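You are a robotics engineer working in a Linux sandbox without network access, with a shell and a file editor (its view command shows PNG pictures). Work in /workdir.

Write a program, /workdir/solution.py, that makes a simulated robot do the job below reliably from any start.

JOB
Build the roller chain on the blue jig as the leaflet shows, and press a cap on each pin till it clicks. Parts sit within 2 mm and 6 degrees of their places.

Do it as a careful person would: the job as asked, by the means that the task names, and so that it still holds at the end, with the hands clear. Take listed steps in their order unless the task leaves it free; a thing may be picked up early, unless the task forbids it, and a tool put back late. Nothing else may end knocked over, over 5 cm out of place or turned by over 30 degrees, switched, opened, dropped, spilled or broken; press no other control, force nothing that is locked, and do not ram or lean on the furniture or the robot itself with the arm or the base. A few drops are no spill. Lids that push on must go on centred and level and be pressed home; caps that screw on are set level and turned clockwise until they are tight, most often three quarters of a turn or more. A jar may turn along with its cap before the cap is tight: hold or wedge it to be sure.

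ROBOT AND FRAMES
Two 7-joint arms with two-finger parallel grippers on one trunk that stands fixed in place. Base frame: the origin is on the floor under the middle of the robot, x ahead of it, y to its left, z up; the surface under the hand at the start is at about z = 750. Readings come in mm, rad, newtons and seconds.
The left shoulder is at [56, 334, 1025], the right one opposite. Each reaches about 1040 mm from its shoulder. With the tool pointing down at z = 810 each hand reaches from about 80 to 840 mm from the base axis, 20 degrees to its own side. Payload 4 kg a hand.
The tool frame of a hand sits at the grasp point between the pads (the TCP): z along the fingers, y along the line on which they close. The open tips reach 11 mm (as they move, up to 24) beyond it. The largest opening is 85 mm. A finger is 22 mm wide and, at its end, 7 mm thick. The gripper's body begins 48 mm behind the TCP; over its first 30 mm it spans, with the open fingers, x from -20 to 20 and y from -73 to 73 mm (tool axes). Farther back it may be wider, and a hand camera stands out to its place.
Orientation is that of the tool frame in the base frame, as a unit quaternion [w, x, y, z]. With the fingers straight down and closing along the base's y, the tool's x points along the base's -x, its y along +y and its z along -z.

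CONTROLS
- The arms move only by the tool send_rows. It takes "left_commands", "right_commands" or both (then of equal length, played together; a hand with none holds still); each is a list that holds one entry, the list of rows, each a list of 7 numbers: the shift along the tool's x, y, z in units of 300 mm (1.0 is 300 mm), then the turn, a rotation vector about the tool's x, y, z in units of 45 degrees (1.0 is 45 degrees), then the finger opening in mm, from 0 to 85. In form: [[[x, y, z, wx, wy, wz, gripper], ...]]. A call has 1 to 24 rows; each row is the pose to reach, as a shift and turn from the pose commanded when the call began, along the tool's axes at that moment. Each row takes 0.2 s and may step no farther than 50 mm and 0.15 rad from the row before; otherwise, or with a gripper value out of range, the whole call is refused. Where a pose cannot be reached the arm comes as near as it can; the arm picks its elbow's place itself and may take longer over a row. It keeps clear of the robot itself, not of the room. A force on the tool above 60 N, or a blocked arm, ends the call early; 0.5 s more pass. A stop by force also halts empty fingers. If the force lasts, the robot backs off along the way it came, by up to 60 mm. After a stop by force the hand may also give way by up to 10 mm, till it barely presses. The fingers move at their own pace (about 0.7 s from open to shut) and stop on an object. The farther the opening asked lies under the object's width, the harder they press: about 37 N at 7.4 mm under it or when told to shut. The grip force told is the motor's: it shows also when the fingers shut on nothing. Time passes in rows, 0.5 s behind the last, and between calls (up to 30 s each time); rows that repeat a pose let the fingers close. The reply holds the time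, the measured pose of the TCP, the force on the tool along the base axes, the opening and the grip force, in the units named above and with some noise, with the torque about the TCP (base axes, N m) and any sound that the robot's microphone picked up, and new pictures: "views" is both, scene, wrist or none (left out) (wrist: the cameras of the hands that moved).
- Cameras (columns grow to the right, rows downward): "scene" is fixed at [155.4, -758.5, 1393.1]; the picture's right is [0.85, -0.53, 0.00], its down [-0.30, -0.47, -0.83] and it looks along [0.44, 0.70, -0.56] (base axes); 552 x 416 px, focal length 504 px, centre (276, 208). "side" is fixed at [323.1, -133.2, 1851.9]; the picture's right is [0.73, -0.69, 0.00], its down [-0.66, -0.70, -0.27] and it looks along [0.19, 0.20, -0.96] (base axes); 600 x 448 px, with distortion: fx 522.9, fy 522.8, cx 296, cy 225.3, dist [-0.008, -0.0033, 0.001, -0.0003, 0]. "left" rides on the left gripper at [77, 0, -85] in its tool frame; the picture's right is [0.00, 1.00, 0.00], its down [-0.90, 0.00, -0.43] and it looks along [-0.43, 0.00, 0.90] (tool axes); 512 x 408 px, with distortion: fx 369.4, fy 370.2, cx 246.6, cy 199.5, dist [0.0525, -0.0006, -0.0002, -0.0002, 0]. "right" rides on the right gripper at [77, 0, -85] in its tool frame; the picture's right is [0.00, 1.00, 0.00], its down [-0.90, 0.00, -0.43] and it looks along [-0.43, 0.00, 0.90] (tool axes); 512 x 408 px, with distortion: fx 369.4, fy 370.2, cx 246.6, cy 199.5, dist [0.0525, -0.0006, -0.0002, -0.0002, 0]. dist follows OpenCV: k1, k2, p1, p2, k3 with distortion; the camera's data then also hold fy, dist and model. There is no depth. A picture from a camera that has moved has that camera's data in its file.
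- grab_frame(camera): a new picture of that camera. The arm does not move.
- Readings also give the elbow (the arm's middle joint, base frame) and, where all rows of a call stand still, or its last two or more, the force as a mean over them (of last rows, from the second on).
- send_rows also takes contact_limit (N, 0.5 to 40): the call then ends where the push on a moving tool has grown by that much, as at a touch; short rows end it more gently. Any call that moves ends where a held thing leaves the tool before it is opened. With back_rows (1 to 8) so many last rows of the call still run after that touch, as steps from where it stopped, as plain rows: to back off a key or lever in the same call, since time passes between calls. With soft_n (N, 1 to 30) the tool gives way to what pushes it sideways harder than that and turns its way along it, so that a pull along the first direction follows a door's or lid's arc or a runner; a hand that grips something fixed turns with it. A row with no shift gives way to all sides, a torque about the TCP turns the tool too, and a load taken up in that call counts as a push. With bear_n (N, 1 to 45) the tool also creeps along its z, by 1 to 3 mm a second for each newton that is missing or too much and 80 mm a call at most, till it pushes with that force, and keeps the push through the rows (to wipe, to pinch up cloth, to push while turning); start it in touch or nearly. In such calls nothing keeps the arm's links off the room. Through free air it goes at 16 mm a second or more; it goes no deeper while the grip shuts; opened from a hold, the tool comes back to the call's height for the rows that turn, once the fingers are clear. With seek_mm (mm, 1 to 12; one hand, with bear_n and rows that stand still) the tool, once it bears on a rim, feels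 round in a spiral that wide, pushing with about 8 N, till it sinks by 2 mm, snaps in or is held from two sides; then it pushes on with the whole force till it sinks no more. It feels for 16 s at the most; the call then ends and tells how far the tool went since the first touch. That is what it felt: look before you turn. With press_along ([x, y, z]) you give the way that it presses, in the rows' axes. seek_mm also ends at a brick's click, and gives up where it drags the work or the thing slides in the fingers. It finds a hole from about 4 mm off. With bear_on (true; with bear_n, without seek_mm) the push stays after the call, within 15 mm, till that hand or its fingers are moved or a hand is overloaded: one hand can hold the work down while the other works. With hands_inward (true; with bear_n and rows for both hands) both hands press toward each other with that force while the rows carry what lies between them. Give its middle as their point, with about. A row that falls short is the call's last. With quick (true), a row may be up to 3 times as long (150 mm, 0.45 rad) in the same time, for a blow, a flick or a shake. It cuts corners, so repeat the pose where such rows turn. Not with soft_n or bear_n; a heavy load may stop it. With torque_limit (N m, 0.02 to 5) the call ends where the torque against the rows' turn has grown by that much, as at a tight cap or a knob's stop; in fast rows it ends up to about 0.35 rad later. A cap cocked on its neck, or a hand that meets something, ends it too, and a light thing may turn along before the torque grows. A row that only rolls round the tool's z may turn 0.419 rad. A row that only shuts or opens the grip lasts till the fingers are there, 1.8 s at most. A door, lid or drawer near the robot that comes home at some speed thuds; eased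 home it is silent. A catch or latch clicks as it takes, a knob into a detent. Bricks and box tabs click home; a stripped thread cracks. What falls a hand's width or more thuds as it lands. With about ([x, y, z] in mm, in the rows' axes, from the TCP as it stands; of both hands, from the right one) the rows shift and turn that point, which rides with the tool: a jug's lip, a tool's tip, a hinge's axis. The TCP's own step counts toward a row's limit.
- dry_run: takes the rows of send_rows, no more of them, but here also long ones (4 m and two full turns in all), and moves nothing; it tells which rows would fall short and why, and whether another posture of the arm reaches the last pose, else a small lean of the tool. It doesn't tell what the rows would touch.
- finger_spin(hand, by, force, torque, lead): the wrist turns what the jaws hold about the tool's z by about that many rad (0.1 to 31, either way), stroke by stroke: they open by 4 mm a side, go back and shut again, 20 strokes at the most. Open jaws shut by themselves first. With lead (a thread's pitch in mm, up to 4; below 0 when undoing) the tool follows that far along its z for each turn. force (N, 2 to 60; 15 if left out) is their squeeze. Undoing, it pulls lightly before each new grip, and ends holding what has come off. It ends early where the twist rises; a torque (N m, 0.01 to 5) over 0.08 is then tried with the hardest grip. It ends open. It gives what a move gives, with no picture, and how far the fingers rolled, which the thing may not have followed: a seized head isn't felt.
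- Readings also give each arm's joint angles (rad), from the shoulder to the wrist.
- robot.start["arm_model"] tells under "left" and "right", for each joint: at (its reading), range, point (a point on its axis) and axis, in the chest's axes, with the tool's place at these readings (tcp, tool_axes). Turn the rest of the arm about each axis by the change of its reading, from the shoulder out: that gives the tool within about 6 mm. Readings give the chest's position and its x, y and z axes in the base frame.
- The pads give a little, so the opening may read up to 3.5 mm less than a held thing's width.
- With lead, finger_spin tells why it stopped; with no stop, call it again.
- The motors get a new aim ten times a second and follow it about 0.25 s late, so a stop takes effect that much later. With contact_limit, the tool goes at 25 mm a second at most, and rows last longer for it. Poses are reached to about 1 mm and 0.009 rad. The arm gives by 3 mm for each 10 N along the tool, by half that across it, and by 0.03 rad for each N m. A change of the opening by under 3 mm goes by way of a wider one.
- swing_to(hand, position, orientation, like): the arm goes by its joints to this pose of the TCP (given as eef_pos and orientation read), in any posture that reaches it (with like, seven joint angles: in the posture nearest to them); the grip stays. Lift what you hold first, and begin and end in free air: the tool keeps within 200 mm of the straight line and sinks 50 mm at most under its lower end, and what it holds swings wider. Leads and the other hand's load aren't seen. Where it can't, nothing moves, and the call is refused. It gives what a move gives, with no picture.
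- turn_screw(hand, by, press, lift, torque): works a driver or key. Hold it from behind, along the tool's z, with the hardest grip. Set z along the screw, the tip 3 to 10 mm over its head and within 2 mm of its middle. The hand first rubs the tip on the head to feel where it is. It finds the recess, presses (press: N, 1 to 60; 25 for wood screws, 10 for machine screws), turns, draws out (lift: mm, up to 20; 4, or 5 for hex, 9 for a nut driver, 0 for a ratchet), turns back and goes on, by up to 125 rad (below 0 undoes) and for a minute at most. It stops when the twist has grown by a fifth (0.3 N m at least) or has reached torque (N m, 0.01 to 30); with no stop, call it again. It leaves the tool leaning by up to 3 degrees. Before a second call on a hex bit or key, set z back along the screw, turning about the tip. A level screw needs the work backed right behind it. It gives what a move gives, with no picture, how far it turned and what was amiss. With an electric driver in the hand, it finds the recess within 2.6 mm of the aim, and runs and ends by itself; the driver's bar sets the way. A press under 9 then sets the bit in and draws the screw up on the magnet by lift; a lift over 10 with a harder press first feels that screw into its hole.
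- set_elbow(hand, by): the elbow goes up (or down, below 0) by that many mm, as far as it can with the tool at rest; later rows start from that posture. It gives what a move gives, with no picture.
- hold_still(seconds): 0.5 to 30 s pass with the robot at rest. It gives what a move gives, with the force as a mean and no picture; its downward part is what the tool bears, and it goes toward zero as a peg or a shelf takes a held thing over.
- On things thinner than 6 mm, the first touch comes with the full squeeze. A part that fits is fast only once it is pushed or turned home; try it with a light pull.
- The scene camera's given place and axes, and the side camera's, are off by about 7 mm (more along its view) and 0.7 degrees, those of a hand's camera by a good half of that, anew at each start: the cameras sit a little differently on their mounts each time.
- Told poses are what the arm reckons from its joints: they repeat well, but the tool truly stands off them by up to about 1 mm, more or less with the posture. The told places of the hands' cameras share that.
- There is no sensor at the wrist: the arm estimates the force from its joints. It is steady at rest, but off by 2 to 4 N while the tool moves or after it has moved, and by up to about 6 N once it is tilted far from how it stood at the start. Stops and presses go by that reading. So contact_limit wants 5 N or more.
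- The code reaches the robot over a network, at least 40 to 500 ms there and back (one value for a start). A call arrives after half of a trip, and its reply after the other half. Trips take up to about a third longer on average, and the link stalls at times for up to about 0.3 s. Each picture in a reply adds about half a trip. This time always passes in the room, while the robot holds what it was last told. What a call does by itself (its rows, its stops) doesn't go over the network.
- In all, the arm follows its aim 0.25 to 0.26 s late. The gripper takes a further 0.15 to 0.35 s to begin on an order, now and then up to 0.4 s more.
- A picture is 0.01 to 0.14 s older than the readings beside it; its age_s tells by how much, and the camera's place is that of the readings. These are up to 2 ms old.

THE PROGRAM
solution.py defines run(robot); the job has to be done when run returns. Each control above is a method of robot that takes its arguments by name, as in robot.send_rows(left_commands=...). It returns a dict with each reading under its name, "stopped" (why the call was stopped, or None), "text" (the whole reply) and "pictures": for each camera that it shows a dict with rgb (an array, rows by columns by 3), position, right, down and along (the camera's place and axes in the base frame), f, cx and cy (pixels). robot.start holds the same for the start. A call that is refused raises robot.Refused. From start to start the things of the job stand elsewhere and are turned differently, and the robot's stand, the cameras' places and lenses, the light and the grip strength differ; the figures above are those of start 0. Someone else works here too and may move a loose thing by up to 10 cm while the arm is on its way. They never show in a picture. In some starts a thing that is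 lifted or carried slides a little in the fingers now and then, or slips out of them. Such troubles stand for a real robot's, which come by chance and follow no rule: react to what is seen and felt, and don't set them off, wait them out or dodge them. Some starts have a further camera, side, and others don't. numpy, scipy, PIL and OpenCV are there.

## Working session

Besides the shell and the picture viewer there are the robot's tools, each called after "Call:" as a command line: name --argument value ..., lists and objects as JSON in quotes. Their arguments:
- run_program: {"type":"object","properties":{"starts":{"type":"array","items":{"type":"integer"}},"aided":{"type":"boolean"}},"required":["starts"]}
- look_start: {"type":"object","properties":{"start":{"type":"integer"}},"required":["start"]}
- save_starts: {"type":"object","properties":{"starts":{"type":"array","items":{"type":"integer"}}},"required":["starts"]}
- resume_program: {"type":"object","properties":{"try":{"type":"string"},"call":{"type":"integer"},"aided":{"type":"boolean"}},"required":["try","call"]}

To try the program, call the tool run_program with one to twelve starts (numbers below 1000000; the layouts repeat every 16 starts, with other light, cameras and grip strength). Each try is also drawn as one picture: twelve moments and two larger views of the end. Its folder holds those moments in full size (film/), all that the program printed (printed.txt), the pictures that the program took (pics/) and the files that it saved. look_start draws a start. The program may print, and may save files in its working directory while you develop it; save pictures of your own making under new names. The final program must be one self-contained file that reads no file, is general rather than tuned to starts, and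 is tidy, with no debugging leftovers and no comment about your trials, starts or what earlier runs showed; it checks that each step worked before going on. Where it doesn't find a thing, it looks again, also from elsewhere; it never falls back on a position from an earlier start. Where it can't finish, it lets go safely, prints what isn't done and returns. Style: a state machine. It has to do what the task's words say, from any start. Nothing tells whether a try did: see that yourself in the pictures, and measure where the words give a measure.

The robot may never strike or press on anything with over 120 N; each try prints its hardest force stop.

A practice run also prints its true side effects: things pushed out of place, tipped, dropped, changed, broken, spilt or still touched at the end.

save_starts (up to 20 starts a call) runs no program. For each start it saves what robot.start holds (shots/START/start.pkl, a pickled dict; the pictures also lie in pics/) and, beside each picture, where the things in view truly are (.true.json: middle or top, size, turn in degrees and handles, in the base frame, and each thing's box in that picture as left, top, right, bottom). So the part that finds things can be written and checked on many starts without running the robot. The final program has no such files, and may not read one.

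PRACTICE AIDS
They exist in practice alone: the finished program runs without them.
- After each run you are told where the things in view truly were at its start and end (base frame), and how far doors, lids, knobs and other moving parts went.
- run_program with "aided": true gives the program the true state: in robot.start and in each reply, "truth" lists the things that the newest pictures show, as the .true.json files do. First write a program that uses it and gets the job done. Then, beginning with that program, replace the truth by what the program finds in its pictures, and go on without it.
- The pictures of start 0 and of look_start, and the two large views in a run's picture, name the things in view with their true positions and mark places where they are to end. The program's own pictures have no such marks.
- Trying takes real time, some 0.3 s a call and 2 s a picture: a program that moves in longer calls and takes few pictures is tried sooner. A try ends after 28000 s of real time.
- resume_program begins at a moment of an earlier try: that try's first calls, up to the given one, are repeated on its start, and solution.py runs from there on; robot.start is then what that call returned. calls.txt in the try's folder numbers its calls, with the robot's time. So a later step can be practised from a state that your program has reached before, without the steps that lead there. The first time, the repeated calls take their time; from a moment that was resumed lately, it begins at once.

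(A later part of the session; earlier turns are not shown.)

```bash
cd /workdir; for r in 038_start58 038_start59 038_start60 038_start61 038_start62 038_start63 039_start64 039_start65 039_start66 039_start67 039_start68 039_start69; do echo "$r slips: $(grep -c slipped runs/$r/printed.txt) thuds: $(grep -c -i thud runs/$r/calls.txt)"; done; head -5 runs/039_start65/calls.txt | cut -c1-250; sed -n 1600,1828p solution.py
```

```text
038_start58 slips: 0 thuds: 0
038_start59 slips: 1 thuds: 0
038_start60 slips: 0 thuds: 0
038_start61 slips: 0 thuds: 0
038_start62 slips: 0 thuds: 0
038_start63 slips: 0 thuds: 0
039_start64 slips: 0 thuds: 0
039_start65 slips: 2 thuds: 0
039_start66 slips: 0 thuds: 0
039_start67 slips: 1 thuds: 0
039_start68 slips: 0 thuds: 0
039_start69 slips: 0 thuds: 0
1 4.0 s send_rows
2 5.8 s send_rows
3 5.8 s grab_frame
4 8.4 s send_rows
5 8.5 s grab_frame
        wanted = [part for part in self.scene.loose if part.shape is slots[0].shape or self.in_the_way(part)]
        wanted.sort(key=lambda part: (part.credit < SURE, norm(part.pose.pos - self.scene.jig.pose.pos)))
        options = []
        for plan in filter(None, map(self.plan_for, sorted(wanted, key=self.in_the_way, reverse=True))):
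            options.append((plan.cost + 3 * self.setbacks(plan.part) - 100 * self.in_the_way(plan.part), plan))
            if options[-1][0] < EASY_COST:
                break
        plan = min(options, key=itemgetter(0))[1] if options else None
        if wanted and not (plan and plan.opening and self.setbacks(plan.part) < 4):
            plan = self.plan_room_for([plan.part] if plan else wanted) or plan
        self.plan = plan or self.plan
        return self.look if plan else self.search

    def search(self):
        """Looks at one place after the other until a part of the wanted kind turns up."""
        shape = self.open_slots()[0].shape
        while self.to_search:
            if self.turns_up(shape, LIKELY, *self.to_search.pop(0)):
                return self.choose
        print(f"No {shape.name} was found that the hands can take.")
        return self.finish

    def trace(self):
        """Looks for a part that has gone, from all sides, around where it was last."""
        shape, last_seen = self.plan.part.shape, np.r_[self.plan.part.pose.pos[:2], TABLE]
        self.plan_search(last_seen)
        for distance, yaws in SEARCH_ROUNDS if self.scene.lacking(shape) > 0 else ():
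            if self.turns_up(shape, SURE, last_seen, distance, yaws):
                break
        return self.choose

    def look(self):
        """Takes two close looks at the part, and plans the grip from them."""
        hand, part, pick = self.plan.hand, self.plan.part, self.plan.pick
        self.tries += 1
        room = self.room()
        beside = min((room.cleared(pick @ Pose([0, y, -100])) for y in (-70, 70)), key=hand.strain)
        views = [self.view_from(hand, pose) for pose in (beside, room.cleared(pick @ Pose(-75 * Z)))
                 if hand.strain(pose) < np.inf]
        self.scene.update(views, part.shape, part)
        if part not in self.scene.loose:
            self.note_setback(pick)
            return self.trace
        plan = self.plan_for(part)
        if plan and plan.hand is hand and part.credit > LIKELY and norm(plan.pick.pos - pick.pos) < 25:
            self.plan = plan
            return self.grasp if plan.opening else self.drag
        self.note_setback()
        return self.choose

    def drag(self):
        """Hooks a part that can't be gripped with a corner of the shut finger tips, and pulls it into the open."""
        hand, plan = self.hand, self.plan
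        shift = plan.put.pos - plan.pick.pos
        hand.open(0)
        hand.travel(plan.pick.raised(15), self.room())
        if hand.lower(plan.pick.raised(-15), 6):
            hand.press(6, shift=shift, soft_n=14)
        hand.rise(40)
        self.note_setback(plan.put)
        self.scene.loose.remove(plan.part)
        plan.part.pose = Pose(plan.part.pose.pos + shift / 2, plan.part.pose.rot)
        return self.trace

    def grasp(self):
        """Closes the fingers on the part, and checks by their opening that they hold it."""
        hand, part, pick = self.hand, self.plan.part, self.plan.pick
        room = self.room()
        hand.open(self.plan.opening)
        hand.travel(pick.raised(room.lack(pick, [0, hand.grip]) + 5), room)
        touched = hand.lower(pick.raised(-min(self.setbacks(part), 2)))
        if hand.pose.pos[2] < pick.pos[2] + 3:
            if touched:
                hand.move(hand.pose.raised(1.2))
            tool = hand.pose
            hand.open(0)
            if -3.5 < hand.opening - self.plan.width < (3.5 if part.shape in ROUND else 7):
                hand.held_width, self.hold, self.attempts = hand.opening, tool.inverse() @ part.pose, 0
                self.hold.pos[1] = 0
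                self.scene.loose.remove(part)
                return self.carry
            if hand.opening > 3:
                hand.open(max(self.plan.opening, min(hand.opening + 8, OPEN)))
        hand.rise(50)
        self.note_setback(pick)
        return self.look if self.setbacks(part) < MOST_SETBACKS else self.choose

    def carry(self):
        """Takes the part to above its slot, or above its spot on the table."""
        slot, load = self.plan.slot, self.hold(wire(self.plan.part.shape.solids.pieces, 10))
        self.hand.travel(self.plan.put.raised(slot.entry + 22 if slot else 22), self.room(), load)
        return self.align if slot else self.set_down

    def put_aside(self):
        """Gives up this grip: the part goes to a free spot on the table, or else back to where it was."""
        hand, plan = self.hand, self.plan
        planner = Planner(self.scene, Thing(plan.part.shape, hand.pose @ self.hold), [], self.failed_poses)
        put = next(planner.puts(hand, hand.pose, self.hold, plan.width, 200), None)
        self.plan = plan._replace(put=put[2] if put else plan.pick, slot=None)
        return self.carry

    def set_down(self):
        """Stands the part on the table, the right way up as far as the fingers let it."""
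        hand, part = self.hand, self.plan.part
        self.hold = held_pose(hand.view(), part.shape, self.hold) or self.hold
        now = hand.pose @ self.hold
        goal = Pose([*now.pos[:2], TABLE]) @ settled(part.shape, now.rot)[0] @ self.hold.inverse()
        hand.move(goal.raised(self.room().lack(goal, [hand.opening]) + 10))
        hand.lower(goal.raised(-8), 6)
        self.let_go()
        self.note_setback(self.plan.pick)
        return self.choose

    def align(self):
        """Brings the part just over its place, by views that show both the part and the jig."""
        hand, slot, room = self.hand, self.plan.slot, self.room()
        for _ in range(5):
            view = hand.view()
            hold = held_pose(view, slot.shape, self.hold)
            if not hold:
                return self.put_aside
            self.hold, now = hold, hand.pose @ hold
            seat = self.jig_in(view, Thing(slot.shape, now)) @ slot.pose
            heading = seat.rot.T @ now.rot[:, 0]
            yaw = np.arctan2(heading[1], heading[0])
            self.seat = seat @ Pose(rot=spin((yaw if slot.shape in ROUND else np.pi * round(yaw / np.pi)) * Z))
            put = self.seat @ hold.inverse()
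            slid = put.distance(self.plan.put, 50) > 6
            if slid and (hand.strain(put) == np.inf or room.lack(put, [hand.opening]) > 4):
                return self.put_aside
            error = self.seat.raised(slot.entry + 5).twist_from(now)
            if norm(error[:2]) < 1.2 and abs(error[2]) < 3 and norm(error[3:]) < 2 * DEG:
                return self.insert
            hand.move(put.raised(slot.entry + 5))
        return self.put_aside

    def insert(self):
        """Lowers the part into its place; where it comes down on a rim, the hand feels for the hole."""
        hand, entry, put = self.hand, self.plan.slot.entry, self.seat @ self.hold.inverse()
        hand.clicked, self.pushed = False, set()
        self.attempts += 1
        hand.move(put.raised(entry + 3))
        hand.lower(put.raised(-6))
        if not self.is_home():
            hand.press(6, seek_mm=1 + 2 * self.attempts)
        if not self.is_home():
            hand.lower(hand.pose.raised(-self.gap() - 6), 12)
        if self.is_home() or self.gap() < max(entry - 6, 2.5):
            self.let_go()
            return self.check
        if 2.5 < abs(entry - self.gap()) < 8:
            self.hold = hand.pose.inverse() @ (hand.pose @ self.hold).raised(entry - self.gap())
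        hand.rise(10)
        return self.align if self.attempts < 3 else self.put_aside

    def check(self):
        """Looks whether the part sits in its place."""
        hand, part, slot = self.hand, self.plan.part, self.plan.slot
        hand.open(OPEN)
        view = hand.view()
        seated = self.scene.seated(slot, [view], LIKELY, part)
        if seated and (hand.clicked or part.shape is not CAP):
            self.scene.loose.remove(part)
            self.count_in(slot)
        elif slot not in self.pushed and (seated or part.shape is not CAP):
            return self.push
        else:
            self.note_setback()
            self.scene.update([view], part.shape, part)
        return self.choose

    def push(self):
        """Presses a part that is on its pins home, with the shut finger tips."""
        hand, part = self.hand, self.plan.part
        self.pushed.add(self.plan.slot)
        over = hand.pose
        home = Pose(self.seat.pos + (part.shape.height / 2 + tip_reach(0)) * Z, tool_rot(tool_angles(over.rot)[0]))
        hand.open(0)
        hand.move(home.raised(max(part.pose.pos[2] - self.seat.pos[2], 0) + 12))
        hand.lower(home.raised(-6), 20 if part.shape is CAP else 8)
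        hand.rise(30)
        hand.move(over)
        return self.check

    def go_over(self):
        """Has each cap pressed and checked once more, as a cap can come loose after its click."""
        slot = next((slot for slot in STEPS[-1] if slot not in self.pushed), None)
        if not slot:
            return self.finish
        cap = self.scene.built[slot]
        self.plan = Planner(self.scene, cap, [slot], self.failed_poses).best_push(self.hands, self.hand)
        self.use(self.plan.hand)
        self.hand.travel(self.plan.pick, self.room())
        self.scene.loose.append(self.scene.built.pop(slot))
        self.seat, self.hand.clicked = cap.pose, True
        return self.push

    def lose(self):
        """The part has slipped out, a little before the hand came to a stop."""
        part, hand = self.plan.part, self.hand
        print(f"A {part.shape.name} slipped out of the fingers.")
        back = self.plan.pick.pos - hand.pose.pos
        part.pose = Pose(hand.pose.pos + unit(back) * min(norm(back), 40))
        hand.rise(20)
        return self.trace

    def unblock(self):
        """The arm fell short, so the pose that it was on its way to is avoided from now on."""
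        self.tries += 1
        if self.tries > MOST_TRIES or not self.plan:
            return self.finish
        self.note_setback(self.plan.put if self.hand.held_width else self.plan.pick)
        return self.put_aside if self.hand.held_width else self.choose

    def finish(self):
        """Leaves both hands empty and clear, and says what is not done."""
        for hand in self.hands:
            with suppress(Blocked, Dropped):
                if hand.held_width:
                    hand.lower(hand.pose.raised(TABLE - hand.pose.pos[2]), 6)
                    hand.open(min(hand.opening + 12, OPEN))
                hand.travel(hand.home, self.room())
        missing = [slot.name for slot in SLOTS if not self.scene or slot not in self.scene.built]
        print("Not done: " + ", ".join(missing) if missing else "The chain is built and all four caps have clicked.")
        return None


def run(robot):
    Job(robot).run()
```

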